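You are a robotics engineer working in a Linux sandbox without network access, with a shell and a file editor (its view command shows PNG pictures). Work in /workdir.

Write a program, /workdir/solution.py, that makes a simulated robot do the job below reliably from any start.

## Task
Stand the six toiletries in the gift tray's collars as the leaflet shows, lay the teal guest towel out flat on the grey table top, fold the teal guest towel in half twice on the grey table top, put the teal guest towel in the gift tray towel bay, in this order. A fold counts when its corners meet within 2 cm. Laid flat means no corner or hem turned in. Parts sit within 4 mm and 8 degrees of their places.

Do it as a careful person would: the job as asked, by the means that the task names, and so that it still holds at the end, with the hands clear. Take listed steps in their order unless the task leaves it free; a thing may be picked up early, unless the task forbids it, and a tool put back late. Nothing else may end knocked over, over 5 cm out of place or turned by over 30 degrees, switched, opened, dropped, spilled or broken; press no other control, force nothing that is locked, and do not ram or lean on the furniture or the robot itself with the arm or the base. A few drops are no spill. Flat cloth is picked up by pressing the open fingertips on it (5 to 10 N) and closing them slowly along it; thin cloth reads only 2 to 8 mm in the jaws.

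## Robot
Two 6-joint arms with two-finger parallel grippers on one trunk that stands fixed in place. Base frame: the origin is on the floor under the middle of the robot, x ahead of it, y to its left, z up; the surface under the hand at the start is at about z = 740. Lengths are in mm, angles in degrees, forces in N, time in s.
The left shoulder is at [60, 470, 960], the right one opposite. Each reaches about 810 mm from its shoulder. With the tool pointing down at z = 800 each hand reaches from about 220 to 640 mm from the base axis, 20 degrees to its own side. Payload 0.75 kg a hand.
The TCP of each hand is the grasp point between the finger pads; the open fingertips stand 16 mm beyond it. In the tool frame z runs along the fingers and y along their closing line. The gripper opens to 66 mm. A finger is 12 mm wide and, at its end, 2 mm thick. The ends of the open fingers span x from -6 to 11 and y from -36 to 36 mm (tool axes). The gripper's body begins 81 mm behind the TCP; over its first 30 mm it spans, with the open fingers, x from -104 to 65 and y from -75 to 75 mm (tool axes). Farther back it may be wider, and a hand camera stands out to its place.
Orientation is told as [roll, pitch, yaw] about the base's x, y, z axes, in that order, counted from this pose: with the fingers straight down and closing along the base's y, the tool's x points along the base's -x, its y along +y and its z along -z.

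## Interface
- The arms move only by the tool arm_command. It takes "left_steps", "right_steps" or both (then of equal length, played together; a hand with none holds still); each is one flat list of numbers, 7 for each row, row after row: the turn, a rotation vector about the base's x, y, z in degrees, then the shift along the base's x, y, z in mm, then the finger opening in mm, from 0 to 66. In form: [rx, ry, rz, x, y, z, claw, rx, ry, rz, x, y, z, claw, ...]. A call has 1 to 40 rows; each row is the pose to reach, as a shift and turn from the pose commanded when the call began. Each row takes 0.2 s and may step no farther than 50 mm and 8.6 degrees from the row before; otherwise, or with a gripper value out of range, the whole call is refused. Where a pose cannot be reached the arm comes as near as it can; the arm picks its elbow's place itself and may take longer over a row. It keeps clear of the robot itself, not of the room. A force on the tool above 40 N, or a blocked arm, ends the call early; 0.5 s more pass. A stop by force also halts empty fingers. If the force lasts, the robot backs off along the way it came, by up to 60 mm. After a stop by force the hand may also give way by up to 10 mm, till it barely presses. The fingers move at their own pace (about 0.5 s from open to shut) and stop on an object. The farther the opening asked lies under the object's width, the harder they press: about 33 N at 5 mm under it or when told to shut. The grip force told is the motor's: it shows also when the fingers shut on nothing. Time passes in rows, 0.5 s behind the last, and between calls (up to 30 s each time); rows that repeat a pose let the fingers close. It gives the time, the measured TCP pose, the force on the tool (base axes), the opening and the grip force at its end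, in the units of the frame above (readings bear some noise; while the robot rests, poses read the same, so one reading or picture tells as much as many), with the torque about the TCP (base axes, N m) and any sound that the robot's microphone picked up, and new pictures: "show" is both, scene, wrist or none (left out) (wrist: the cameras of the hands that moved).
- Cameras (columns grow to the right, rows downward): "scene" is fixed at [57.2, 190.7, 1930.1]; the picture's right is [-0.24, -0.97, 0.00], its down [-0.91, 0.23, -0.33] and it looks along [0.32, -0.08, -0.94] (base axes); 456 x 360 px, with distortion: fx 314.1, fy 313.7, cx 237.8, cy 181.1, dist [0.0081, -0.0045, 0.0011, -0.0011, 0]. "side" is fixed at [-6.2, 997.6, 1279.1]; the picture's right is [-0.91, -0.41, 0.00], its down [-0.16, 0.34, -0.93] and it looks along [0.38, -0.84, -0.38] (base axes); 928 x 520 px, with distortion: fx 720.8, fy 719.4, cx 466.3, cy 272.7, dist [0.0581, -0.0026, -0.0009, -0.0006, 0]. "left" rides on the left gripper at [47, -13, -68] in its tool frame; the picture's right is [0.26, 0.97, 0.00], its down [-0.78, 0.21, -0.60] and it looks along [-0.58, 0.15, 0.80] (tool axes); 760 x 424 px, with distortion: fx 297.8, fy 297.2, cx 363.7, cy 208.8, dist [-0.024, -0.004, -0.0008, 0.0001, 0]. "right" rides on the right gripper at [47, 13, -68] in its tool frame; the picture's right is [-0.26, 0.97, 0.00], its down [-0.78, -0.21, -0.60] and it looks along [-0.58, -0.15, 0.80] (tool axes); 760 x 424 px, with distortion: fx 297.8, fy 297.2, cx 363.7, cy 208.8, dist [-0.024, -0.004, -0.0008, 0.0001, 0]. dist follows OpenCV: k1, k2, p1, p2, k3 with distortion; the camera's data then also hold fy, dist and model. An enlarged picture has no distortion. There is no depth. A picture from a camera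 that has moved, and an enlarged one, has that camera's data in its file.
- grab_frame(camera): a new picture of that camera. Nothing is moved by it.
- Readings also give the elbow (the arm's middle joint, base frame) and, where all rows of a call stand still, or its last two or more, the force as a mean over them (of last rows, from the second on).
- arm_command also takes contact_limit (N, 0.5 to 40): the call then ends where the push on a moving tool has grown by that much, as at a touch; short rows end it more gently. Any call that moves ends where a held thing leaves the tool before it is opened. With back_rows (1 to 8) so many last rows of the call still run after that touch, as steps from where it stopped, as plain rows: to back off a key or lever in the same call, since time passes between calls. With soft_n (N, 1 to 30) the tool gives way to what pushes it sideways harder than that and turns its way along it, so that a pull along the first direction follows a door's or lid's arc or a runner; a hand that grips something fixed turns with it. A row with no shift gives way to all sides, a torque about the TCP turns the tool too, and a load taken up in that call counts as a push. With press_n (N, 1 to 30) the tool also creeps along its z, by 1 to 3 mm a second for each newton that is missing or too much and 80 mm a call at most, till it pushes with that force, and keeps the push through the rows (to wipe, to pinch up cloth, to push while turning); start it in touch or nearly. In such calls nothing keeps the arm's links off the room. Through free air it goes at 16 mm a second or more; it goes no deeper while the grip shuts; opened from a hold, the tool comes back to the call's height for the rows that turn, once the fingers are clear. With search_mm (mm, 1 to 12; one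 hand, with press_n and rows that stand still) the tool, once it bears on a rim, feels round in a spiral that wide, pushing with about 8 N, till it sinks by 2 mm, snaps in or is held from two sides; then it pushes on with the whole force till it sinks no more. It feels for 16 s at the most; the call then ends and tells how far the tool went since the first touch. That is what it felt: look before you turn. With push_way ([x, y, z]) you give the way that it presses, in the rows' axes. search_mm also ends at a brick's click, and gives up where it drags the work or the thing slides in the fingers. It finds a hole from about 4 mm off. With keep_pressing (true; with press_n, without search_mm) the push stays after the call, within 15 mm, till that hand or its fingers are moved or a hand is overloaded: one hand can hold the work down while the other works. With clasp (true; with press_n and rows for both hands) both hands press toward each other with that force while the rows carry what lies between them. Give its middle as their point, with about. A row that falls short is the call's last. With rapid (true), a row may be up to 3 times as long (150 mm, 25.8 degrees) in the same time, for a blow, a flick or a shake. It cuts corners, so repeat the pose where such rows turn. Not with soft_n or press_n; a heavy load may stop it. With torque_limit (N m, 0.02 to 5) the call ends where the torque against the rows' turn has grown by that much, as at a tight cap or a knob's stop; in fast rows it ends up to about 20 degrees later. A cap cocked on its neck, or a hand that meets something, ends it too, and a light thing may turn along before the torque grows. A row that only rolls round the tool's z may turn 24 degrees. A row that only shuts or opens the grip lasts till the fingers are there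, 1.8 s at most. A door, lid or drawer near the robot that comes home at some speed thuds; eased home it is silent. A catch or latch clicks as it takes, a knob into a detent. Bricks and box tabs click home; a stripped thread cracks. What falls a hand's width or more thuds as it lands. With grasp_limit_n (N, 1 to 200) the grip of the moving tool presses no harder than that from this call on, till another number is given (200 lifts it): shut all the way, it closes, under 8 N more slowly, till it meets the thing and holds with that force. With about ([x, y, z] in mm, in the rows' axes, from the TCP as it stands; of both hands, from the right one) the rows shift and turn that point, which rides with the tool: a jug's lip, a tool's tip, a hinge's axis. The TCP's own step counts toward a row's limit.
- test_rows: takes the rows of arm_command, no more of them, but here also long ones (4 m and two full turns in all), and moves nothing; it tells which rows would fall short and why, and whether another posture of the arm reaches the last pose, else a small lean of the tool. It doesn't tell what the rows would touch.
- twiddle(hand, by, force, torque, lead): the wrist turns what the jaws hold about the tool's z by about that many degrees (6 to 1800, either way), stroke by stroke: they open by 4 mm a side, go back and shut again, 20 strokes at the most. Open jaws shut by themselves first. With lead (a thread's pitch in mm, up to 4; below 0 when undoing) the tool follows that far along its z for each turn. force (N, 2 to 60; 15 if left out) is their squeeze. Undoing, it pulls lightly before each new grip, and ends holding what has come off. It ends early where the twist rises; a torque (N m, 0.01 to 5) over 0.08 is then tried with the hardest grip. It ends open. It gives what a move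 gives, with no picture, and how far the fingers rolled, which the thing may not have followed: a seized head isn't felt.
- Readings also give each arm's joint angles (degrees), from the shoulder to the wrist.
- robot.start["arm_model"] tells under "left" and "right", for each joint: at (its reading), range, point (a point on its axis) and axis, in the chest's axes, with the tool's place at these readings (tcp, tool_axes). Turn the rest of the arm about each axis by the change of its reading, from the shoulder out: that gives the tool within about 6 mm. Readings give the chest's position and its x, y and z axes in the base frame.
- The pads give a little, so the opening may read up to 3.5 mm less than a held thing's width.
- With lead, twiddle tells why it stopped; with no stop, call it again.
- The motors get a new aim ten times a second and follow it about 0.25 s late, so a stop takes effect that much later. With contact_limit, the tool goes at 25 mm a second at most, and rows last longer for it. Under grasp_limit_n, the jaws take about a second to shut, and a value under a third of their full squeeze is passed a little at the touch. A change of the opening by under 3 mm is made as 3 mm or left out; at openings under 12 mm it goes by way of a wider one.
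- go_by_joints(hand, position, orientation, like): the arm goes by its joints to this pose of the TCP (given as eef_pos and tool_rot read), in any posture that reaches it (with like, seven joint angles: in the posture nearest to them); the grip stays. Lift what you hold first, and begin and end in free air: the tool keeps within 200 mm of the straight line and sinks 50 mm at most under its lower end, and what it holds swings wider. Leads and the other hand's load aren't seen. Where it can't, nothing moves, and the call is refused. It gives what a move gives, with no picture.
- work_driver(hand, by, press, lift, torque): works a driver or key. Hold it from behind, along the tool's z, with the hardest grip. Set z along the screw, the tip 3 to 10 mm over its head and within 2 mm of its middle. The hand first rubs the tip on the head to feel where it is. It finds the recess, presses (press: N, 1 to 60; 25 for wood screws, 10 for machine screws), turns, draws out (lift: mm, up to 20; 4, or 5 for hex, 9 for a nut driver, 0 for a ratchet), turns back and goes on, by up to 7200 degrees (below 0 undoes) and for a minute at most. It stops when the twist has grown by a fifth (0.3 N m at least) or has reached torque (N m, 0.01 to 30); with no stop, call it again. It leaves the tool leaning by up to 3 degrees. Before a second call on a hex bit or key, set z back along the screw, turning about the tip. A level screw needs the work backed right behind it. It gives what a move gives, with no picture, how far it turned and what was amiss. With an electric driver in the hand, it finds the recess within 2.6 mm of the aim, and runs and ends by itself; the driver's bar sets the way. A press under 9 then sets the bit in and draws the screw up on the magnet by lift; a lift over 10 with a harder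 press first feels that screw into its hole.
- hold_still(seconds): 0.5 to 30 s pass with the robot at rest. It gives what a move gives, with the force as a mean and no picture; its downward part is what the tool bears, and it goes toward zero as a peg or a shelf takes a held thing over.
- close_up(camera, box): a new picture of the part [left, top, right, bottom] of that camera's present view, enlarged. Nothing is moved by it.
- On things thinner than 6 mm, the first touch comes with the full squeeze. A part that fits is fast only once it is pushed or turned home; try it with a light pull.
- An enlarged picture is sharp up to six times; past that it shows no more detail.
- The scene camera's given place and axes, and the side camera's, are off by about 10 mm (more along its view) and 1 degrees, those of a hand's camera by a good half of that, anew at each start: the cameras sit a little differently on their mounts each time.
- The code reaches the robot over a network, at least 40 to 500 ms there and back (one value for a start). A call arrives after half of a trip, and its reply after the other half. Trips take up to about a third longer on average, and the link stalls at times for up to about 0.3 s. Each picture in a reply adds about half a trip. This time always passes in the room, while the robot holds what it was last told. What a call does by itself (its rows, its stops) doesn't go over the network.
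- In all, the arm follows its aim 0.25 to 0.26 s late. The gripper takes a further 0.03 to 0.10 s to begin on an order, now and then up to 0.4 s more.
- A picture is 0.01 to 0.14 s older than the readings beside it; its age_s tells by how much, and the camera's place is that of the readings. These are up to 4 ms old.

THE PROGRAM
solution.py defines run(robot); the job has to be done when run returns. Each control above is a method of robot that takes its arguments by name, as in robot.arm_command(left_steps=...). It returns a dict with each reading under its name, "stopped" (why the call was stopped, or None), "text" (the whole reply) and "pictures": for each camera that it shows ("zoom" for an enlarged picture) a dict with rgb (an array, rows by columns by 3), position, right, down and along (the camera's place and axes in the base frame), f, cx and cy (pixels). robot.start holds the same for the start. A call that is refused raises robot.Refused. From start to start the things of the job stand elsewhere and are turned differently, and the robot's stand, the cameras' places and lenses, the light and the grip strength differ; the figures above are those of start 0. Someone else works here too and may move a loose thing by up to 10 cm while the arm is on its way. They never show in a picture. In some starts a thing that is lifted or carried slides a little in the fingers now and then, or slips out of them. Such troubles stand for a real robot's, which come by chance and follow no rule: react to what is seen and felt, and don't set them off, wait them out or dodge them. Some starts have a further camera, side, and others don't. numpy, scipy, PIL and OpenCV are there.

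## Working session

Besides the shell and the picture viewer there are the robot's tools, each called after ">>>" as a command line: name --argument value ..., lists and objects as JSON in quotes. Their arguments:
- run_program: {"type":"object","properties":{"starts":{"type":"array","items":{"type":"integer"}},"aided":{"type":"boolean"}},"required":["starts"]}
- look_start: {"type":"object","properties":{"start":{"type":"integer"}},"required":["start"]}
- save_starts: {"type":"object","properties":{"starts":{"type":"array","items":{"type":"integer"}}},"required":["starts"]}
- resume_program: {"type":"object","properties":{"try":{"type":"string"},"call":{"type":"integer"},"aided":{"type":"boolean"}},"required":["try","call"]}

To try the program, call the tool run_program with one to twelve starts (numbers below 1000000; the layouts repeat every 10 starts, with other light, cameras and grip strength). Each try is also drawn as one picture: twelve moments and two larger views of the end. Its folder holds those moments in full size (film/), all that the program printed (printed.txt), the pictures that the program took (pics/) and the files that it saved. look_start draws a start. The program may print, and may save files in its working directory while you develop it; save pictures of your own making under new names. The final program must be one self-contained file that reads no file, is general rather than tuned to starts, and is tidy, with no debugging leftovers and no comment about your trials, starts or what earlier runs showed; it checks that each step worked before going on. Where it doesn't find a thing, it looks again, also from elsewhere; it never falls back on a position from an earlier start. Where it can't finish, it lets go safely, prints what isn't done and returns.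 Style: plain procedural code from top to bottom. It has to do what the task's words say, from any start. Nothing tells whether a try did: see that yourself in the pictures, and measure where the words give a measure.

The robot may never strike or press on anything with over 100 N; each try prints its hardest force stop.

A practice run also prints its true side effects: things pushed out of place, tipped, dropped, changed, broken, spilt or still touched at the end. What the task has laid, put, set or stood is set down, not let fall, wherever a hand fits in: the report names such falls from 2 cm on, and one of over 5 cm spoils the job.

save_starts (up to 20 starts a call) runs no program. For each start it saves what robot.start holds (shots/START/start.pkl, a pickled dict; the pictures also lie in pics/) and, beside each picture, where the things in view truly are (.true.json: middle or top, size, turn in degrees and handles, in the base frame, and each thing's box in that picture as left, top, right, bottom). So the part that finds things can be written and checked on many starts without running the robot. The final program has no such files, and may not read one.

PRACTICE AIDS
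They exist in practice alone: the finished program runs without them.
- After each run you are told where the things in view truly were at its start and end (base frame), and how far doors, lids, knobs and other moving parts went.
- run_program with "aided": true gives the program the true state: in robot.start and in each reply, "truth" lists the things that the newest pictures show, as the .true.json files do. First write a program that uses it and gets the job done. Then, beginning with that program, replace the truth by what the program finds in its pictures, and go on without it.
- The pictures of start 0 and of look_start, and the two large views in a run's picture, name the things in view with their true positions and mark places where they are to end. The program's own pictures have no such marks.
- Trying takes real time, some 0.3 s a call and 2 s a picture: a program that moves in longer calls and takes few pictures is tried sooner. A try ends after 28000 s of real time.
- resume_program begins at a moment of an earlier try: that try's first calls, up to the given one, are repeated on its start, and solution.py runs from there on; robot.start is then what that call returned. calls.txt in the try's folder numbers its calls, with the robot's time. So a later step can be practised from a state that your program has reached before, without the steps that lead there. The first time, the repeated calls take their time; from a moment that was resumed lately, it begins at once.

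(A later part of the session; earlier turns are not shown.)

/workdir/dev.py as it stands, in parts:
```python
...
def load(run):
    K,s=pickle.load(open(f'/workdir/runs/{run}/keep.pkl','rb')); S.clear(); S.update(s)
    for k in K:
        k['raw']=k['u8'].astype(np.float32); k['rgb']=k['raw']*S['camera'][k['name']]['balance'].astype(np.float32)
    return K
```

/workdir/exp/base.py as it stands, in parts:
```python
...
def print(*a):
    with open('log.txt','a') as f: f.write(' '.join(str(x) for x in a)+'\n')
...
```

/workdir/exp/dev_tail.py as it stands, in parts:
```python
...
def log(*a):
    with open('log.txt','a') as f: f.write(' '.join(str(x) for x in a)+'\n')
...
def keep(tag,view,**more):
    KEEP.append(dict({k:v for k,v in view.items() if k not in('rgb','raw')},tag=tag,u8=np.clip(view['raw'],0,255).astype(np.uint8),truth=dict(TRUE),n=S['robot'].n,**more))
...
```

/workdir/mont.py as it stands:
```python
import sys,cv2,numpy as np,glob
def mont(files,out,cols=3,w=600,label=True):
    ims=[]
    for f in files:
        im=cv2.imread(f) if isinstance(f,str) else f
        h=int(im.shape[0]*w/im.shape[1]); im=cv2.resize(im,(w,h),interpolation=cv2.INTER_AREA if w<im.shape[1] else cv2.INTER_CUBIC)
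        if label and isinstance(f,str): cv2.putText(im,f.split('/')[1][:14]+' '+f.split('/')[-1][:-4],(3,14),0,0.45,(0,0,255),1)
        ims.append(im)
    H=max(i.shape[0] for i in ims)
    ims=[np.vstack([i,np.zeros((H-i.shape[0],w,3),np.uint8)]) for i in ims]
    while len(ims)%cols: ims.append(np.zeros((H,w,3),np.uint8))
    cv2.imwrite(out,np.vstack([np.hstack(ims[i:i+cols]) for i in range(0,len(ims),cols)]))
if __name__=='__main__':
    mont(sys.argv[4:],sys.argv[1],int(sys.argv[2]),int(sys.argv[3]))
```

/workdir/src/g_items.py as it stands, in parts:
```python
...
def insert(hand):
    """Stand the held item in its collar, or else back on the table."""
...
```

>>> run_program --starts '[0,1,2,3,4,5,6,7,8,9]' --aided true

```text
start 0: the program ran to its end; ended at 927 s after 702 calls; force stops 0; side effects: gift oil is still touched; picture: runs/011_start0/film.png
truly, at the start (base frame, mm): small shower gel bottle middle [404.0, 226.0, 783.0], turned 6.0 degrees; small bath foam bottle middle [337.0, 403.0, 783.0], turned -108.0 degrees; rose soap carton middle [345.0, 283.0, 775.0], turned -160.0 degrees; body butter jar middle [664.0, 196.0, 760.0], turned 5.0 degrees; lip balm stick middle [549.0, 191.0, 773.0], turned -90.0 degrees; bath oil vial middle [565.0, 140.0, 772.0], turned -149.0 degrees; teal guest towel middle [350.0, -66.0, 762.0], its own corners [[333.0, 12.0, 743.0], [299.0, -99.0, 747.0], [292.0, -217.0, 749.0], [383.0, 17.0, 746.0]], 25% lying open; grey table top top [528.0, -100.0, 740.0], turned 90.0 degrees; gift tray towel bay top [328.0, -410.0, 746.0], turned 90.0 degrees; gift tray middle [363.0, -410.0, 755.0], turned -90.0 degrees; gift set leaflet middle [665.0, -140.0, 873.0], turned -96.0 degrees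; folded orange t-shirt middle [369.0, 1030.0, 791.0], turned -90.0 degrees; folded orange t-shirt middle [370.0, 1025.0, 771.0], turned -89.0 degrees; folded orange t-shirt middle [368.0, 1032.0, 750.0], turned -91.0 degrees
truly, at the end (base frame, mm): small shower gel bottle middle [390.0, -94.0, 789.0], turned 28.0 degrees; small bath foam bottle middle [414.0, -126.0, 789.0], turned -83.0 degrees; rose soap carton middle [445.0, -169.0, 781.0], turned 127.0 degrees; body butter jar middle [481.0, -217.0, 766.0], turned -7.0 degrees; lip balm stick middle [526.0, -265.0, 779.0], turned -110.0 degrees; bath oil vial middle [522.0, -289.0, 804.0], turned -84.0 degrees; teal guest towel middle [328.0, -22.0, 761.0], its own corners [[327.0, 43.0, 743.0], [278.0, -61.0, 755.0], [241.0, -148.0, 743.0], [390.0, 46.0, 747.0]], 25% lying open; grey table top top [528.0, -100.0, 740.0], turned 90.0 degrees; gift tray towel bay top [347.0, -266.0, 746.0], turned 127.0 degrees; gift tray middle [375.0, -245.0, 755.0], turned -53.0 degrees; gift set leaflet middle [677.0, -131.0, 873.0], turned -94.0 degrees
failed

start 1: the program ran to its end; ended at 345 s after 243 calls; force stops 0; side effects: none; picture: runs/011_start1/film.png
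truly, at the start (base frame, mm): small shower gel bottle middle [383.0, 390.0, 783.0], turned 75.0 degrees; small bath foam bottle middle [301.0, 250.0, 783.0], turned -65.0 degrees; rose soap carton middle [551.0, 297.0, 775.0], turned 161.0 degrees; body butter jar middle [328.0, 551.0, 760.0], turned -42.0 degrees; lip balm stick middle [395.0, 243.0, 773.0], turned -49.0 degrees; bath oil vial middle [421.0, 338.0, 772.0], turned -77.0 degrees; teal guest towel middle [494.0, 59.0, 763.0], its own corners [[453.0, 135.0, 743.0], [442.0, 30.0, 743.0], [499.0, -85.0, 743.0], [501.0, 133.0, 751.0]], 22% lying open; grey table top top [578.0, 50.0, 740.0], turned 90.0 degrees; gift tray towel bay top [378.0, -260.0, 746.0], turned 90.0 degrees; gift tray middle [413.0, -260.0, 755.0], turned -90.0 degrees
truly, at the end (base frame, mm): small shower gel bottle middle [513.0, -147.0, 789.0], turned 121.0 degrees; small bath foam bottle middle [514.0, -187.0, 789.0], turned 9.0 degrees; rose soap carton middle [514.0, -240.0, 781.0], turned 90.0 degrees; body butter jar middle [328.0, 551.0, 760.0], turned -42.0 degrees; lip balm stick middle [395.0, 243.0, 773.0], turned -49.0 degrees; bath oil vial middle [421.0, 338.0, 772.0], turned -77.0 degrees; teal guest towel middle [494.0, 59.0, 763.0], its own corners [[453.0, 135.0, 743.0], [442.0, 30.0, 743.0], [499.0, -85.0, 743.0], [501.0, 133.0, 751.0]], 22% lying open; grey table top top [578.0, 50.0, 740.0], turned 90.0 degrees; gift tray towel bay top [377.0, -260.0, 746.0], turned 90.0 degrees; gift tray middle [412.0, -260.0, 755.0], turned -90.0 degrees
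failed

start 2: the program ran to its end; ended at 512 s after 354 calls; force stops 0; side effects: gift oil is still touched; picture: runs/011_start2/film.png
truly, at the start (base frame, mm): small shower gel bottle middle [459.0, 267.0, 783.0], turned -23.0 degrees; small bath foam bottle middle [376.0, 422.0, 783.0], turned -178.0 degrees; rose soap carton middle [388.0, 277.0, 775.0], turned 26.0 degrees; body butter jar middle [587.0, 319.0, 760.0], turned -4.0 degrees; lip balm stick middle [432.0, 26.0, 773.0], turned 161.0 degrees; bath oil vial middle [316.0, 249.0, 772.0], turned -89.0 degrees; teal guest towel middle [466.0, -22.0, 765.0], its own corners [[398.0, 113.0, 743.0], [397.0, -35.0, 744.0], [368.0, -99.0, 743.0], [525.0, 56.0, 766.0]], 25% lying open; grey table top top [528.0, -100.0, 740.0], turned 90.0 degrees; gift tray towel bay top [328.0, -410.0, 746.0], turned 90.0 degrees; gift tray middle [363.0, -410.0, 755.0], turned -90.0 degrees
truly, at the end (base frame, mm): small shower gel bottle middle [460.0, -297.0, 789.0], turned -20.0 degrees; small bath foam bottle middle [461.0, -337.0, 789.0], turned 153.0 degrees; rose soap carton middle [461.0, -389.0, 781.0], turned -89.0 degrees; body butter jar middle [462.0, -449.0, 766.0], turned -8.0 degrees; lip balm stick middle [461.0, -493.0, 779.0], turned -153.0 degrees; bath oil vial middle [285.0, -503.0, 1066.0], turned -139.0 degrees; teal guest towel middle [528.0, -441.0, 769.0], its own corners [[484.0, -410.0, 763.0], [467.0, -507.0, 767.0], [514.0, -272.0, 743.0], [597.0, -392.0, 749.0]], 25% lying open; grey table top top [528.0, -100.0, 740.0], turned 90.0 degrees; gift tray towel bay top [324.0, -410.0, 746.0], turned 91.0 degrees; gift tray middle [359.0, -410.0, 755.0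], turned -89.0 degrees
failed

start 3: the program ran to its end; ended at 263 s after 162 calls; force stops 0; side effects: gift soap is still touched; picture: runs/011_start3/film.png
truly, at the start (base frame, mm): small shower gel bottle middle [376.0, 194.0, 783.0], turned -1.0 degrees; small bath foam bottle middle [289.0, 106.0, 783.0], turned 83.0 degrees; rose soap carton middle [463.0, 451.0, 775.0], turned -19.0 degrees; body butter jar middle [371.0, 474.0, 760.0], turned -73.0 degrees; lip balm stick middle [327.0, 321.0, 773.0], turned -27.0 degrees; bath oil vial middle [456.0, 303.0, 772.0], turned -76.0 degrees; teal guest towel middle [413.0, 78.0, 764.0], its own corners [[409.0, 170.0, 743.0], [353.0, 70.0, 743.0], [336.0, -48.0, 745.0], [441.0, 131.0, 785.0]], 23% lying open; grey table top top [528.0, 0.0, 740.0], turned 90.0 degrees; gift tray towel bay top [328.0, -310.0, 746.0], turned 90.0 degrees; gift tray middle [363.0, -310.0, 755.0], turned -90.0 degrees
truly, at the end (base frame, mm): small shower gel bottle middle [465.0, -199.0, 789.0], turned 103.0 degrees; small bath foam bottle middle [465.0, -238.0, 789.0], turned 97.0 degrees; rose soap carton middle [293.0, -405.0, 1066.0], turned -109.0 degrees; body butter jar middle [371.0, 474.0, 760.0], turned -73.0 degrees; lip balm stick middle [327.0, 321.0, 773.0], turned -27.0 degrees; bath oil vial middle [456.0, 303.0, 772.0], turned -76.0 degrees; teal guest towel middle [413.0, 78.0, 764.0], its own corners [[409.0, 170.0, 743.0], [353.0, 70.0, 743.0], [336.0, -48.0, 745.0], [441.0, 131.0, 785.0]], 23% lying open; grey table top top [528.0, 0.0, 740.0], turned 90.0 degrees; gift tray towel bay top [328.0, -310.0, 746.0], turned 90.0 degrees; gift tray middle [363.0, -310.0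, 755.0], turned -90.0 degrees
failed

start 4: the program ran to its end; ended at 446 s after 301 calls; force stops 0; side effects: none; picture: runs/011_start4/film.png
truly, at the start (base frame, mm): small shower gel bottle middle [235.0, 135.0, 783.0], turned 0.0 degrees; small bath foam bottle middle [358.0, 194.0, 783.0], turned -62.0 degrees; rose soap carton middle [485.0, 322.0, 775.0], turned -39.0 degrees; body butter jar middle [384.0, 310.0, 760.0], turned 85.0 degrees; lip balm stick middle [307.0, 203.0, 773.0], turned -31.0 degrees; bath oil vial middle [424.0, 175.0, 772.0], turned 145.0 degrees; teal guest towel middle [437.0, -62.0, 763.0], its own corners [[453.0, 15.0, 743.0], [384.0, -62.0, 743.0], [354.0, -191.0, 746.0], [492.0, 0.0, 776.0]], 23% lying open; grey table top top [528.0, -100.0, 740.0], turned 90.0 degrees; gift tray towel bay top [328.0, -410.0, 746.0], turned 90.0 degrees; gift set leaflet middle [630.0, -201.0, 873.0], turned -92.0 degrees; gift tray middle [363.0, -410.0, 755.0], turned -90.0 degrees
truly, at the end (base frame, mm): small shower gel bottle middle [465.0, -297.0, 789.0], turned 0.0 degrees; small bath foam bottle middle [465.0, -337.0, 789.0], turned -75.0 degrees; rose soap carton middle [465.0, -390.0, 781.0], turned -90.0 degrees; body butter jar middle [465.0, -450.0, 766.0], turned 76.0 degrees; lip balm stick middle [465.0, -494.0, 779.0], turned -11.0 degrees; bath oil vial middle [465.0, -525.0, 778.0], turned 131.0 degrees; teal guest towel middle [437.0, -62.0, 763.0], its own corners [[453.0, 15.0, 743.0], [384.0, -62.0, 743.0], [354.0, -191.0, 746.0], [492.0, 0.0, 776.0]], 23% lying open; grey table top top [528.0, -100.0, 740.0], turned 90.0 degrees; gift tray towel bay top [327.0, -409.0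, 746.0], turned 90.0 degrees; gift tray middle [362.0, -409.0, 755.0], turned -90.0 degrees

start 5: the program ran to its end; ended at 446 s after 294 calls; force stops 0; side effects: none; picture: runs/011_start5/film.png
truly, at the start (base frame, mm): small shower gel bottle middle [331.0, 207.0, 783.0], turned -180.0 degrees; small bath foam bottle middle [604.0, 280.0, 783.0], turned 174.0 degrees; rose soap carton middle [248.0, 127.0, 775.0], turned -129.0 degrees; body butter jar middle [405.0, 505.0, 760.0], turned 37.0 degrees; lip balm stick middle [470.0, 314.0, 773.0], turned -5.0 degrees; bath oil vial middle [387.0, 397.0, 772.0], turned -114.0 degrees; teal guest towel middle [426.0, 37.0, 763.0], its own corners [[430.0, 118.0, 743.0], [364.0, 31.0, 743.0], [350.0, -80.0, 743.0], [460.0, 94.0, 767.0]], 24% lying open; grey table top top [528.0, 0.0, 740.0], turned 90.0 degrees; gift tray towel bay top [328.0, -310.0, 746.0], turned 90.0 degrees; gift tray middle [363.0, -310.0, 755.0], turned -90.0 degrees; gift set leaflet middle [632.0, -94.0, 873.0], turned -86.0 degrees
truly, at the end (base frame, mm): small shower gel bottle middle [464.0, -198.0, 789.0], turned -164.0 degrees; small bath foam bottle middle [463.0, -237.0, 789.0], turned 82.0 degrees; rose soap carton middle [463.0, -292.0, 781.0], turned -90.0 degrees; body butter jar middle [463.0, -350.0, 766.0], turned 11.0 degrees; lip balm stick middle [463.0, -394.0, 779.0], turned -48.0 degrees; bath oil vial middle [463.0, -425.0, 778.0], turned -128.0 degrees; teal guest towel middle [426.0, 37.0, 763.0], its own corners [[430.0, 118.0, 743.0], [364.0, 31.0, 743.0], [350.0, -80.0, 743.0], [460.0, 94.0, 767.0]], 24% lying open; grey table top top [528.0, 0.0, 740.0], turned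 90.0 degrees; gift tray towel bay top [326.0, -310.0, 746.0], turned 90.0 degrees; gift tray middle [361.0, -310.0, 755.0], turned -90.0 degrees

start 6: the program ran to its end; ended at 227 s after 163 calls; force stops 0; side effects: gift soap is still touched; picture: runs/011_start6/film.png
truly, at the start (base frame, mm): small shower gel bottle middle [350.0, 229.0, 783.0], turned -61.0 degrees; small bath foam bottle middle [420.0, 474.0, 783.0], turned -28.0 degrees; rose soap carton middle [550.0, 139.0, 775.0], turned -123.0 degrees; body butter jar middle [353.0, 147.0, 760.0], turned 10.0 degrees; lip balm stick middle [657.0, 324.0, 773.0], turned -133.0 degrees; bath oil vial middle [437.0, 264.0, 772.0], turned 11.0 degrees; teal guest towel middle [467.0, 1.0, 763.0], its own corners [[428.0, 80.0, 743.0], [416.0, -29.0, 743.0], [480.0, -146.0, 744.0], [485.0, 84.0, 751.0]], 22% lying open; grey table top top [628.0, 0.0, 740.0], turned 90.0 degrees; gift tray towel bay top [428.0, -310.0, 746.0], turned 90.0 degrees; gift tray middle [463.0, -310.0, 755.0], turned -90.0 degrees
truly, at the end (base frame, mm): small shower gel bottle middle [567.0, -195.0, 789.0], turned -45.0 degrees; small bath foam bottle middle [567.0, -234.0, 789.0], turned -60.0 degrees; rose soap carton middle [550.0, 136.0, 803.0], turned -108.0 degrees; body butter jar middle [353.0, 147.0, 760.0], turned 10.0 degrees; lip balm stick middle [657.0, 324.0, 773.0], turned -133.0 degrees; bath oil vial middle [437.0, 264.0, 772.0], turned 11.0 degrees; teal guest towel middle [467.0, 1.0, 763.0], its own corners [[428.0, 80.0, 743.0], [416.0, -29.0, 743.0], [480.0, -146.0, 744.0], [485.0, 84.0, 751.0]], 22% lying open; gift tray towel bay top [430.0, -307.0, 746.0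], turned 90.0 degrees; gift set leaflet middle [795.0, -26.0, 873.0], turned -89.0 degrees; gift tray middle [465.0, -307.0, 755.0], turned -90.0 degrees
failed

start 7: the program ran to its end; ended at 547 s after 319 calls; force stops 0; side effects: none; picture: runs/011_start7/film.png
truly, at the start (base frame, mm): small shower gel bottle middle [601.0, 364.0, 783.0], turned 160.0 degrees; small bath foam bottle middle [347.0, 56.0, 783.0], turned -140.0 degrees; rose soap carton middle [392.0, 288.0, 775.0], turned -168.0 degrees; body butter jar middle [484.0, 290.0, 760.0], turned -180.0 degrees; lip balm stick middle [403.0, 89.0, 773.0], turned -122.0 degrees; bath oil vial middle [569.0, 123.0, 772.0], turned -107.0 degrees; teal guest towel middle [491.0, 12.0, 763.0], its own corners [[491.0, 92.0, 743.0], [435.0, 4.0, 743.0], [422.0, -125.0, 748.0], [542.0, 89.0, 748.0]], 23% lying open; grey table top top [578.0, -50.0, 740.0], turned 90.0 degrees; gift tray towel bay top [378.0, -360.0, 746.0], turned 90.0 degrees; gift tray middle [413.0, -360.0, 755.0], turned -90.0 degrees; gift set leaflet middle [747.0, -27.0, 873.0], turned -77.0 degrees
truly, at the end (base frame, mm): small shower gel bottle middle [515.0, -249.0, 789.0], turned 170.0 degrees; small bath foam bottle middle [516.0, -288.0, 789.0], turned -111.0 degrees; rose soap carton middle [515.0, -342.0, 781.0], turned 90.0 degrees; body butter jar middle [514.0, -401.0, 766.0], turned -114.0 degrees; lip balm stick middle [515.0, -444.0, 779.0], turned -92.0 degrees; bath oil vial middle [514.0, -476.0, 778.0], turned -80.0 degrees; teal guest towel middle [491.0, 12.0, 763.0], its own corners [[491.0, 92.0, 743.0], [435.0, 4.0, 743.0], [422.0, -125.0, 748.0], [542.0, 89.0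, 748.0]], 23% lying open; grey table top top [578.0, -50.0, 740.0], turned 90.0 degrees; gift tray towel bay top [378.0, -360.0, 746.0], turned 90.0 degrees; gift tray middle [413.0, -360.0, 755.0], turned -90.0 degrees

start 8: the program ran to its end; ended at 554 s after 395 calls; force stops 0; side effects: none; picture: runs/011_start8/film.png
truly, at the start (base frame, mm): small shower gel bottle middle [365.0, 186.0, 783.0], turned 171.0 degrees; small bath foam bottle middle [486.0, 189.0, 783.0], turned 138.0 degrees; rose soap carton middle [456.0, 260.0, 775.0], turned -11.0 degrees; body butter jar middle [483.0, 16.0, 760.0], turned 115.0 degrees; lip balm stick middle [462.0, 317.0, 773.0], turned 52.0 degrees; bath oil vial middle [294.0, 125.0, 772.0], turned 94.0 degrees; teal guest towel middle [362.0, -147.0, 764.0], its own corners [[359.0, -67.0, 743.0], [306.0, -154.0, 743.0], [308.0, -286.0, 743.0], [415.0, -75.0, 753.0]], 23% lying open; grey table top top [528.0, -150.0, 740.0], turned 90.0 degrees; gift tray towel bay top [328.0, -460.0, 746.0], turned 90.0 degrees; gift tray middle [363.0, -460.0, 755.0], turned -90.0 degrees; gift set leaflet middle [708.0, -93.0, 873.0], turned -81.0 degrees
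truly, at the end (base frame, mm): small shower gel bottle middle [469.0, -348.0, 789.0], turned -169.0 degrees; small bath foam bottle middle [470.0, -388.0, 789.0], turned 168.0 degrees; rose soap carton middle [470.0, -441.0, 781.0], turned -90.0 degrees; body butter jar middle [470.0, -501.0, 766.0], turned 156.0 degrees; lip balm stick middle [470.0, -543.0, 779.0], turned -38.0 degrees; bath oil vial middle [469.0, -575.0, 778.0], turned 116.0 degrees; teal guest towel middle [362.0, -147.0, 764.0], its own corners [[359.0, -67.0, 743.0], [306.0, -154.0, 743.0], [308.0, -286.0, 743.0], [415.0, -75.0, 753.0]], 23% lying open; grey table top top [528.0, -150.0, 740.0], turned 90.0 degrees; gift tray towel bay top [333.0, -460.0, 746.0], turned 90.0 degrees; gift tray middle [368.0, -460.0, 755.0], turned -90.0 degrees

start 9: the program ran to its end; ended at 530 s after 351 calls; force stops 0; side effects: none; picture: runs/011_start9/film.png
truly, at the start (base frame, mm): small shower gel bottle middle [323.0, 174.0, 783.0], turned -100.0 degrees; small bath foam bottle middle [418.0, 210.0, 783.0], turned 65.0 degrees; rose soap carton middle [560.0, 125.0, 775.0], turned 84.0 degrees; body butter jar middle [418.0, 56.0, 760.0], turned 114.0 degrees; lip balm stick middle [387.0, -16.0, 773.0], turned 167.0 degrees; bath oil vial middle [488.0, 65.0, 772.0], turned 117.0 degrees; teal guest towel middle [510.0, -163.0, 763.0], its own corners [[491.0, -81.0, 743.0], [454.0, -178.0, 743.0], [457.0, -306.0, 749.0], [539.0, -93.0, 750.0]], 23% lying open; grey table top top [578.0, -150.0, 740.0], turned 90.0 degrees; gift tray towel bay top [378.0, -460.0, 746.0], turned 90.0 degrees; gift tray middle [413.0, -460.0, 755.0], turned -90.0 degrees
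truly, at the end (base frame, mm): small shower gel bottle middle [513.0, -348.0, 789.0], turned -69.0 degrees; small bath foam bottle middle [514.0, -389.0, 789.0], turned 34.0 degrees; rose soap carton middle [515.0, -442.0, 781.0], turned 90.0 degrees; body butter jar middle [514.0, -502.0, 766.0], turned 159.0 degrees; lip balm stick middle [514.0, -545.0, 779.0], turned -163.0 degrees; bath oil vial middle [514.0, -576.0, 778.0], turned 162.0 degrees; teal guest towel middle [510.0, -163.0, 763.0], its own corners [[491.0, -81.0, 743.0], [454.0, -178.0, 743.0], [457.0, -306.0, 749.0], [539.0, -93.0, 750.0]], 23% lying open; grey table top top [578.0, -150.0, 740.0], turned 90.0 degrees; gift tray towel bay top [377.0, -460.0, 746.0], turned 90.0 degrees; gift tray middle [412.0, -460.0, 755.0], turned -90.0 degrees
```

```bash
cd /workdir/runs && cat > ../lg.sh <<'E'
#!/bin/bash
# lg.sh run from-regex nlines
sed -n "/$2/,\$p" /workdir/runs/$1/log.txt | grep -v "settle<\|grab_frame\|close_up" | sed -E 's/ real=[0-9]+//; s/ +/ /g; s/\. / /g; s/move<//; s/<pack//' | cut -c1-${4:-190} | head -${3:-40}
E
chmod +x ../lg.sh; for s in 0 1 2 3 6; do echo "--- $s"; grep -E "GiveUp|Error" 011_start$s/log.txt | tail -1; done; ../lg.sh 011_start1 "===== body" 24; echo; ../lg.sh 011_start3 "===== soap" 50 | tail -32
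```

```text
--- 0
<run_path>.GiveUp: the right hand has no clear way
--- 1
<run_path>.GiveUp: the body butter is nowhere to be seen
--- 2
<run_path>.GiveUp: the gift tray is no longer to be seen
--- 3
<run_path>.GiveUp: the gift tray is no longer to be seen
--- 6
<run_path>.GiveUp: the left hand has no clear way
===== body butter
#202 t=296 travel<park r n=9 [ 297.1 -486.6 1045.7] F=[-0.4 0.8 -5.7] o=40.2 g=0.0 
#203 t=298 travel<pick l n=9 [314.5 534.5 825.4] F=[-7.8 -2.3 1.6] o=66.0 g=0.1 
 fit body butter examine share=0.16 step=[-0.4 -1.8 -2.4 0.5 5.4 0.2] mid=[315.8 542.4 762.7] tilt=88.0 true=[328 551 760 -42 0.]
#206 t=300 travel<pick l n=1 [318.6 536.9 828 ] F=[-0.8 -0.9 -5.4] o=66.0 g=0.1 
 fit body butter examine share=0.13 step=[-0.6 -0.6 -1.6 -0 4.8 0.9] mid=[315.4 542 763.1] tilt=89.0 true=[328 551 760 -42 0.]
#209 t=301 travel<pick l n=1 [318.2 537.3 829.6] F=[ 8.1 2.5 -3.7] o=66.0 g=0.0 
 fit body butter examine share=0.14 step=[-0.6 -0.7 -1.1 0.1 4.3 0.8] mid=[315.5 541.7 763 ] tilt=88.9 true=[328 551 760 -42 0.]
#212 t=303 travel<pick l n=1 [318.5 536.1 829.6] F=[-5.2 -0.4 2.4] o=66.0 g=0.0 
 fit body butter examine share=0.15 step=[ 0.1 -0.9 -1.6 0 4.7 0.7] mid=[315.4 542 762.9] tilt=89.0 true=[328 551 760 -42 0.]
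#215 t=306 travel<overview l n=8 [ 299.4 331.5 1067 ] F=[-6 5.6 -5.7] o=66.0 g=0.1 
#217 t=308 travel<park l n=5 [ 295.8 489.6 1043 ] F=[7.8 0 5 ] o=66.0 g=0.0 
#218 t=310 travel<overview r n=5 [ 299.6 -331.3 1065.7] F=[-6 -4.7 -6.2] o=40.2 g=0.1 
#220 t=311 travel<park r n=5 [ 293.3 -489.6 1042.8] F=[ 6.6 -0.7 4.3] o=40.2 g=0.1 
#221 t=314 travel<overview l n=9 [ 296.1 151.2 1065.2] F=[-5.8 9.8 -7.8] o=66.0 g=0.0 
#223 t=317 travel<park l n=9 [ 296 489.9 1047.1] F=[ 3.2 -0.2 4.4] o=66.0 g=0.1 
#224 t=319 travel<overview r n=9 [ 297.4 -150.7 1064.2] F=[-6.2 -8.4 -5.7] o=40.2 g=0.1 
#226 t=322 travel<park r n=9 [ 294.4 -489.2 1045.5] F=[ 5 -0.2 4.7] o=40.2 g=0.1 
#227 t=323 travel<overview l n=3 [ 348 478.5 1066.4] F=[-8.5 0.6 -5.4] o=66.0 g=0.1 
#229 t=324 travel<park l n=3 [ 295.8 490.6 1043.3] F=[ 6.6 -1 4.1] o=66.0 g=0.1 
#230 t=326 travel<overview r n=3 [ 348.6 -480.1 1066.8] F=[-8.5 -0.8 -3.9] o=40.2 g=0.0 
#232 t=327 travel<park r n=3 [ 295 -489.8 1044.3] F=[ 7.3 -0.1 4.6] o=40.2 g=0.0 
#233 t=329 travel<overview l n=7 [ 277.3 220.6 1066.7] F=[-4.7 7 -5 ] o=66.0 g=0.0 
#235 t=332 travel<park l n=7 [ 293.7 491.2 1044.9] F=[ 5 -0.2 4.2] o=66.0 g=0.1 

#145 t=232 travel<overview l n=10 [ 253.2 324.7 1076.8] F=[-1 0.7 -5.3] o=40.2 g=0.1 
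#147 t=237 travel<pick r n=18 [293.6 40 821 ] F=[ -6.7 -11.1 1 ] o=50.7 g=0.1 
 fit soap examine share=0.93 step=[-0.4 -0.3 -0.1 1 3.1 -2 ] mid=[290.9 64.3 772.9] tilt=0.5 true=[284 68 775 -74 0.]
#150 t=240 pick r n=4 [290.3 66.5 780.3] F=[ -5.6 -12.5 2.3] o=50.7 g=0.0 
 fit soap pick share=0.99 step=[ 0.2 0.3 0.3 -0.4 -0.1 0.5] mid=[290.7 64.1 773.5] tilt=0.2 true=[284 68 775 -74 0.]
#152 t=243 set_claws<pick r n=7 [289.2 68.5 779.4] F=[ -4.8 -10.7 1.7] o=23.1 g=27.5 
#154 t=244 pick r n=2 [288.6 66.7 806.6] F=[ 0.5 0.2 -6.4] o=23.1 g=28.1 
#155 t=250 travel<carry r n=25 [ 462.5 -320.7 849.2] F=[2.3 0.7 2.9] o=23.1 g=28.1 
 tray share=0.51 step=[ 0.2 0.3 -0.1 0.7 -0 -0.1] at=[ 362.4 -316 739.9] [ 0.3 0.5 -1.2] true=[ 363 -310 755 -90 0.]
 tray share=0.48 step=[-0 0.1 -0.1 0.6 -2.9 -0.4] at=[ 362.3 -318.8 739.6] [ 0.1 0.3 -1.3] true=[ 363 -310 755 -90 0.]
 tray share=0.55 step=[-0 0.1 -0.1 0.7 -1.2 -0.4] at=[ 362.5 -311.2 739.6] [ 0.1 0.3 -1.2] true=[ 363 -310 755 -90 0.]
 tray share=0.47 step=[ 0 0.1 -0.1 0.7 -0 -0.4] at=[ 362.3 -322 739.5] [ 0.1 0.3 -1.2] true=[ 363 -310 755 -90 0.]
 tray share=0.53 step=[-0 0.1 -0.1 0.7 -1.1 -0.3] at=[ 362.7 -303.1 739.7] [ 0.1 0.3 -1.2] true=[ 363 -310 755 -90 0.]
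 tray share=0.47 step=[ 0 0 -0.1 0.7 0 -0.3] at=[ 362.1 -330 739.7] [ 0.1 0.3 -1.3] true=[ 363 -310 755 -90 0.]
#157 t=254 travel<regain_tray r n=11 [ 255 -337.7 1068.3] F=[ 0.6 -0.5 -6.1] o=23.1 g=27.6 
 tray share=0.29 step=[ 0 1.4 0 -1.2 -0.9 -1.8] at=[ 360.6 -316.9 738.2] [ 0.1 1.6 -1.1] true=[ 363 -310 755 -90 0.]
 tray share=0.30 step=[ 0.1 1.4 0 -1.2 -0.9 -1.9] at=[ 360.5 -316.9 738.1] [ 0.2 1.6 -1.1] true=[ 363 -310 755 -90 0.]
 tray share=0.30 step=[ 0.1 1.3 0 -1.3 -6.9 -1.7] at=[ 360.6 -316.9 738.3] [ 0.2 1.6 -1.1] true=[ 363 -310 755 -90 0.]
 tray share=0.30 step=[ 0.1 1.4 0 -1.1 5.1 -1.9] at=[ 360.5 -316.9 738.1] [ 0.1 1.6 -1.1] true=[ 363 -310 755 -90 0.]
 tray share=0.30 step=[ 0 1.4 0 -1.5 -14.9 -1.8] at=[ 360.5 -316.9 738.1] [ 0.1 1.6 -1.1] true=[ 363 -310 755 -90 0.]
 tray share=0.30 step=[ 0.1 1.4 0 -0.9 13.1 -1.8] at=[ 360.5 -316.9 738.1] [ 0.2 1.6 -1.1] true=[ 363 -310 755 -90 0.]
#159 t=258 travel<regain_tray r n=9 [ 274.4 -244.8 1062.4] F=[-5.3 -6.8 -5.9] o=23.1 g=28.4 
 tray share=0.31 step=[ 0.5 -0.8 -0.1 -0.4 0.5 2.6] at=[ 361.3 -315.5 742.5] [ 0.6 -0.6 -1.2] true=[ 363 -310 755 -90 0.]
 tray share=0.33 step=[ 0.1 -1 0 -0.4 0.7 2.2] at=[ 361.3 -315.3 742.1] [ 0.2 -0.8 -1.1] true=[ 363 -310 755 -90 0.]
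 tray share=0.33 step=[ 0.2 -1 0 -0.6 -5.4 2.2] at=[ 361.3 -315.3 742.2] [ 0.3 -0.7 -1.1] true=[ 363 -310 755 -90 0.]
 tray share=0.33 step=[ 0.2 -1 0 -0.3 6.6 2.2] at=[ 361.3 -315.4 742.2] [ 0.3 -0.7 -1.1] true=[ 363 -310 755 -90 0.]
 tray share=0.33 step=[ 0.2 -1 0 -0.7 -13.4 2.2] at=[ 361.3 -315.3 742.2] [ 0.3 -0.8 -1.1] true=[ 363 -310 755 -90 0.]
 tray share=0.32 step=[ 0.1 -1 0 -0.1 14.6 2.2] at=[ 361.3 -315.3 742.1] [ 0.2 -0.8 -1.1] true=[ 363 -310 755 -90 0.]
#161 t=263 travel<regain_tray r n=16 [ 291.6 -403.5 1068.6] F=[5.4 4.3 3.9] o=23.1 g=27.8 
 tray share=0.49 step=[-0.1 0.2 -0.1 0 0.3 1.1] at=[ 361.7 -315.7 741.1] [-0 0.4 -1.3] true=[ 363 -310 755 -90 0.]
 tray share=0.50 step=[ 0.2 0.2 0.1 -0.2 -0.9 1.6] at=[ 361.5 -316.8 741.6] [ 0.3 0.4 -1.1] true=[ 363 -310 755 -90 0.]
 tray share=0.49 step=[-0.1 -0.1 0.4 -0.6 -7.6 -0.1] at=[ 361.3 -317.5 739.9] [-0.1 0.2 -0.8] true=[ 363 -310 755 -90 0.]
```

```bash
cd /workdir && cat > t25.py <<'E'
exec(open('dev.py').read())
import os
ims=[]
def pic(run,n):
    fs=sorted(glob.glob(f'runs/{run}/pics/*.png')); return fs
print(pic('011_start3',0)[-6:]); print(pic('011_start1',0)[75:95])
E
python3 t25.py; ./lg.sh 011_start2 "===== lip" 16 | cut -c1-170;  ./lg.sh 011_start6 "===== soap" 14; grep -n "tray share" runs/011_start0/log.txt | awk '{print $1,$3,$(NF-4),$(NF-3),$(NF-2),$(NF-1)}' | uniq -f2 | head -20
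```

```text
['runs/011_start3/pics/180_right.png', 'runs/011_start3/pics/182_right.png', 'runs/011_start3/pics/185_right.png', 'runs/011_start3/pics/188_right.png', 'runs/011_start3/pics/190_right.png', 'runs/011_start3/pics/192_right.png']
['runs/011_start1/pics/241_zoom.png', 'runs/011_start1/pics/242_left.png', 'runs/011_start1/pics/244_zoom.png', 'runs/011_start1/pics/245_left.png', 'runs/011_start1/pics/247_zoom.png', 'runs/011_start1/pics/248_left.png', 'runs/011_start1/pics/250_left.png', 'runs/011_start1/pics/253_right.png', 'runs/011_start1/pics/257_left.png', 'runs/011_start1/pics/260_right.png', 'runs/011_start1/pics/263_left.png', 'runs/011_start1/pics/266_right.png', 'runs/011_start1/pics/269_left.png', 'runs/011_start1/pics/273_right.png', 'runs/011_start1/pics/276_left.png', 'runs/011_start1/pics/279_right.png']
===== lip balm
#239 t=337 travel<overview l n=1 [ 253.5 330.8 1069.1] F=[ 4.6 -5.8 3.7] o=57.7 g=0.1 
#241 t=340 travel<pick r n=12 [424.6 10.1 814.3] F=[ -8 -10.3 1.1] o=44.9 g=0.1 
 fit lip balm examine share=0.68 step=[ 0.1 -0 0.6 -1 2.3 2.3] mid=[432.7 29.9 775.3] tilt=0.6 true=[432 26 773 161 0.]
#245 t=344 pick r n=3 [436.3 32.4 789.5] F=[ -9.6 -12.4 2.3] o=44.9 g=0.0 
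 fit lip balm pick share=0.66 step=[-0 -0.1 0.2 -0 -0.3 -0.4] mid=[432.7 29.6 775 ] tilt=0.6 true=[432 26 773 161 0.]
#248 t=352 set_claws<pick r n=7 [432.2 31.8 784.3] F=[-0.3 -0.8 3 ] o=18.3 g=30.0 
#250 t=354 pick r n=2 [432.5 30.4 818.1] F=[3.4 3.7 0.6] o=0.0 g=23.3 stopped in row 2 (right hand): the held thing left the tool; the commanded pose is now the measured 
#251 t=356 set_claws<still_holding<pick r n=2 [431.9 29.8 817.9] F=[-2.6 -3.2 -0.9] o=65.9 g=0.1 
#252 t=360 travel<park r n=14 [ 297.6 -484.9 1050.6] F=[ 0.2 0 -5 ] o=65.9 g=0.1 
#253 t=360 travel<overview l n=1 [ 255.1 328.5 1068.8] F=[-4.7 4.8 -4.7] o=57.7 g=0.2 
#255 t=362 travel<park l n=5 [ 295 489.9 1039.6] F=[-0.6 -1 2.3] o=57.7 g=0.0 
#256 t=364 travel<overview r n=5 [ 255 -329.2 1070.4] F=[-4.3 -3.7 -4.8] o=65.9 g=0.1 
#258 t=366 travel<park r n=5 [ 292.9 -491 1036.6] F=[0.7 0.4 3.6] o=65.9 g=0.0 
#259 t=368 travel<overview l n=9 [ 250 152.1 1068.3] F=[-3 7.4 -4.8] o=57.7 g=0.1 
#261 t=370 travel<overview l n=5 [ 254.3 327 1076.4] F=[ 6.1 -4 3.5] o=57.7 g=0.0 
===== soap
#129 t=187 travel<park r n=9 [ 297.6 -485.4 1050.1] F=[6.5 0.6 4.2] o=43.6 g=0.2 
#130 t=190 travel<pick l n=10 [535.7 128.9 811.2] F=[-12.2 9.4 0.8] o=50.4 g=0.0 
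 fit soap examine share=0.42 step=[-0.2 0.1 3 4.1 1.7 2.6] mid=[559.7 117.1 777.6] tilt=0.2 true=[ 550 139 775 -123 0.]
#133 t=193 travel<overview l n=10 [ 366.3 325.6 1077.7] F=[-1 -0.8 -4.8] o=50.4 g=0.1 
#135 t=196 travel<pick l n=10 [512.5 154.7 820.2] F=[-9.5 7.8 1.9] o=50.4 g=0.0 
 fit soap examine share=0.31 step=[-0.1 -0 14.1 7.4 -1.4 1.5] mid=[544.9 147.6 776.4] tilt=0.2 true=[ 550 139 775 -123 0.]
#138 t=199 travel<overview l n=9 [ 361.9 325.5 1077.5] F=[-0.9 -0.4 -4.7] o=50.4 g=0.1 
#140 t=202 travel<pick l n=10 [544.9 153.8 819.2] F=[-13.2 5.9 1 ] o=50.4 g=0.1 
 fit soap examine share=0.15 step=[ 0 -0.1 -1.8 1 -0.4 -0.9] mid=[556.1 132.3 774.1] tilt=0.3 true=[ 550 139 775 -123 0.]
#144 t=205 pick l n=4 [555.6 127.8 780.9] F=[-13.7 9.2 2.3] o=50.5 g=0.1 
 fit soap pick share=1.00 step=[-0 0.3 13.6 1.2 -5.3 0.6] mid=[557.5 127.6 774.7] tilt=0.3 true=[ 551 134 775 -109 0.]
#147 t=207 pick l n=3 [549.9 151.2 824.2] F=[15.3 -8.6 -3.1] o=50.4 g=0.0 
#148 t=209 travel<overview l n=10 [ 364.3 327.1 1083.1] F=[-0.9 0.3 -5.5] o=50.4 g=0.0 
92: share=0.96 363. -410. 755. -90.
220: share=0.98 362. -411. 755. -90.
285: share=0.99 361. -411. 755. -90.
377: share=0.77 362. -411. 755. -90.
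544: share=0.53 363. -426. 755. -92.
637: share=0.47 364. -418. 755. -91.
691: share=0.37 363. -406. 755. -89.
701: share=0.47 363. -400. 755. -88.
719: share=0.47 363. -396. 755. -88.
732: share=0.41 362. -385. 755. -86.
742: share=0.77 362. -384. 755. -86.
755: share=0.31 363. -375. 755. -84.
765: share=0.77 364. -374. 755. -84.
780: share=0.35 365. -366. 755. -82.
790: share=0.59 366. -362. 755. -81.
827: share=0.20 372. -355. 755. -79.
853: share=0.72 372. -353. 755. -79.
868: share=0.29 373. -345. 755. -77.
878: share=0.53 374. -343. 755. -76.
891: share=0.31 377. -335. 755. -74.
```

```bash
cd /workdir && sed -n '505,560p' runs/011_start0/log.txt | grep -v "grab_fr\|close_up" | sed -E 's/ real=[0-9]+//; s/ +/ /g; s/\. / /g; s/move<//; s/<pack//' | cut -c1-170 | uniq -w 12 | head -40; python3 - <<'E'
import cv2,sys
sys.path.insert(0,'.')
from mont import mont
fs=['011_start3/pics/185_right.png','011_start3/pics/188_right.png','011_start1/pics/242_left.png','011_start1/pics/250_left.png']
import glob
fs+= [f[5:] for f in sorted(glob.glob('runs/011_start2/pics/2[89]*'))[:0]]
ims=[cv2.imread('runs/'+f) for f in fs]
import pickle,numpy as np
K,_=pickle.load(open('runs/011_start2/keep.pkl','rb')); ims+=[k['u8'][...,::-1].copy() for k in K if k['n'] in (247,)]
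K,_=pickle.load(open('runs/011_start6/keep.pkl','rb')); ims+=[k['u8'][...,::-1].copy() for k in K if k['n'] in (131,)]
mont(ims,'v/a.png',2,700)
E
```

```text
 tray share=0.61 step=[ 0 -0.3 -0.3 0.1 -0.4 -0.4] at=[ 354.1 -406.8 738.9] [ 0 0.1 -0.6] true=[ 362 -411 755 -90 0.]
#335 t=456 settle<lower_into_collar<insert r n=1 [ 455 -497 823.3] F=[1.6 0.8 4 ] o=16.5 g=28.8 
#336 t=457 lower_into_collar<insert r n=2 [ 454.3 -497.9 816.1] F=[1.9 0 4 ] o=16.5 g=28.4 
#337 t=458 lower_into_collar<insert r n=3 [ 454 -497.5 809.8] F=[-2.8 -0.7 12.7] o=16.5 g=29.0 
#338 t=460 lower_into_collar<insert r n=3 [ 456.1 -498.8 824.9] F=[-1.4 -0.1 -6.2] o=16.5 g=28.6 
#339 t=461 travel<carry r n=2 [ 455.7 -528 841.9] F=[ 2 0.5 -5.3] o=16.5 g=28.7 
 tray share=0.73 step=[-0.1 0 -0.1 0.4 0.7 0.5] at=[ 354.4 -411.5 739.7] [ 0.2 0.1 -0.5] true=[ 362 -411 755 -90 0.]
 track lip balm match=0.76 step=[ 0 0 0 -0 -0.2 -1.5] err_rel_tray=[ 1.2 5.6 -2 ] true=[ 463 -531 828 -136 8.]
#341 t=464 insert r n=3 [ 454.6 -496.8 830.3] F=[ 1.7 -0.6 3.5] o=16.5 g=29.1 
 track lip balm match=0.75 step=[ 0 0 0 0 0.2 -0.5] err_rel_tray=[ 0.9 6.1 -3.3] true=[ 462 -500 817 -136 7.]
 tray share=0.79 step=[ 0.6 -0.4 0.3 -0.5 -0.3 -0.8] at=[ 353.7 -411.8 739.4] [ 1 -0.2 -0.2] true=[ 362 -411 755 -90 0.]
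#343 t=467 settle<lower_into_collar<insert r n=1 [ 453.6 -496.2 824.9] F=[-1.6 0.6 3.9] o=16.5 g=28.3 
#344 t=468 settle<lower_into_collar<insert r n=1 [ 457.4 -498.9 827.6] F=[-1.9 1.1 -3.1] o=16.5 g=28.0 
#345 t=468 settle<lower_into_collar<insert r n=1 [ 453.5 -498.4 824.1] F=[ 8.8 -1.4 -3.1] o=16.5 g=29.3 
#346 t=469 settle<lower_into_collar<insert r n=1 [ 454.9 -498.9 826.2] F=[-2.1 -0.4 -3.8] o=16.5 g=28.5 
#347 t=470 lower_into_collar<insert r n=2 [ 454.8 -496.4 818.7] F=[ 2.7 -1.2 2.9] o=16.5 g=28.8 
#348 t=471 settle<lower_into_collar<insert r n=1 [ 453.6 -496.9 824.1] F=[-0.2 1 -5.6] o=16.5 g=28.9 
#349 t=472 settle<lower_into_collar<insert r n=1 [ 455.3 -497.5 826.5] F=[-1.2 1.4 -5.2] o=16.5 g=28.7 
#350 t=472 lower_into_collar<insert r n=2 [ 454.9 -498.5 819.4] F=[1.9 0.5 4.4] o=16.5 g=28.4 
#351 t=474 lower_into_collar<insert r n=3 [ 453.3 -498.5 810.4] F=[-4 -0.7 8.5] o=16.5 g=28.3 
#352 t=475 lower_into_collar<insert r n=6 [ 457.8 -480.5 802.2] F=[-5.8 6.1 20.7] o=17.4 g=30.8 
#353 t=477 lower_into_collar<insert r n=4 [ 453.6 -513.8 821.4] F=[ 0 -0.3 -6.9] o=16.8 g=29.7 
#354 t=478 travel<carry r n=1 [ 455.2 -529.8 843.7] F=[ 0.1 1.7 -5.2] o=16.8 g=29.8 
 tray share=0.53 step=[-0.4 0.2 -1.8 2.3 2 0.8] at=[ 356.3 -409.6 740.6] [ 0.4 0.2 -2.1] true=[ 363 -426 755 -92 0.]
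 track lip balm match=0.57 step=[ 2.5 -0 0 0 5 3.9] err_rel_tray=[-0 15.3 -4.2] true=[ 462 -539 835 -150 33.]
#356 t=481 insert r n=2 [ 454.2 -518.2 827.3] F=[ 1.4 -1.1 3.1] o=16.8 g=29.8 
 track lip balm match=0.55 step=[ 0.5 -0 0 0 1.2 -1.5] err_rel_tray=[ 0.2 16 -6.3] true=[ 461 -528 819 -153 35.]
 tray share=0.66 step=[-0.1 -0.1 -0.1 0.2 0.1 -1 ] at=[ 355.9 -426.4 739.4] [ 0.3 0.2 -2.2] true=[ 363 -426 755 -92 0.]
#358 t=483 settle<lower_into_collar<insert r n=1 [ 452.7 -516.8 823.2] F=[-1.9 -1.1 3.2] o=16.8 g=29.3 
```

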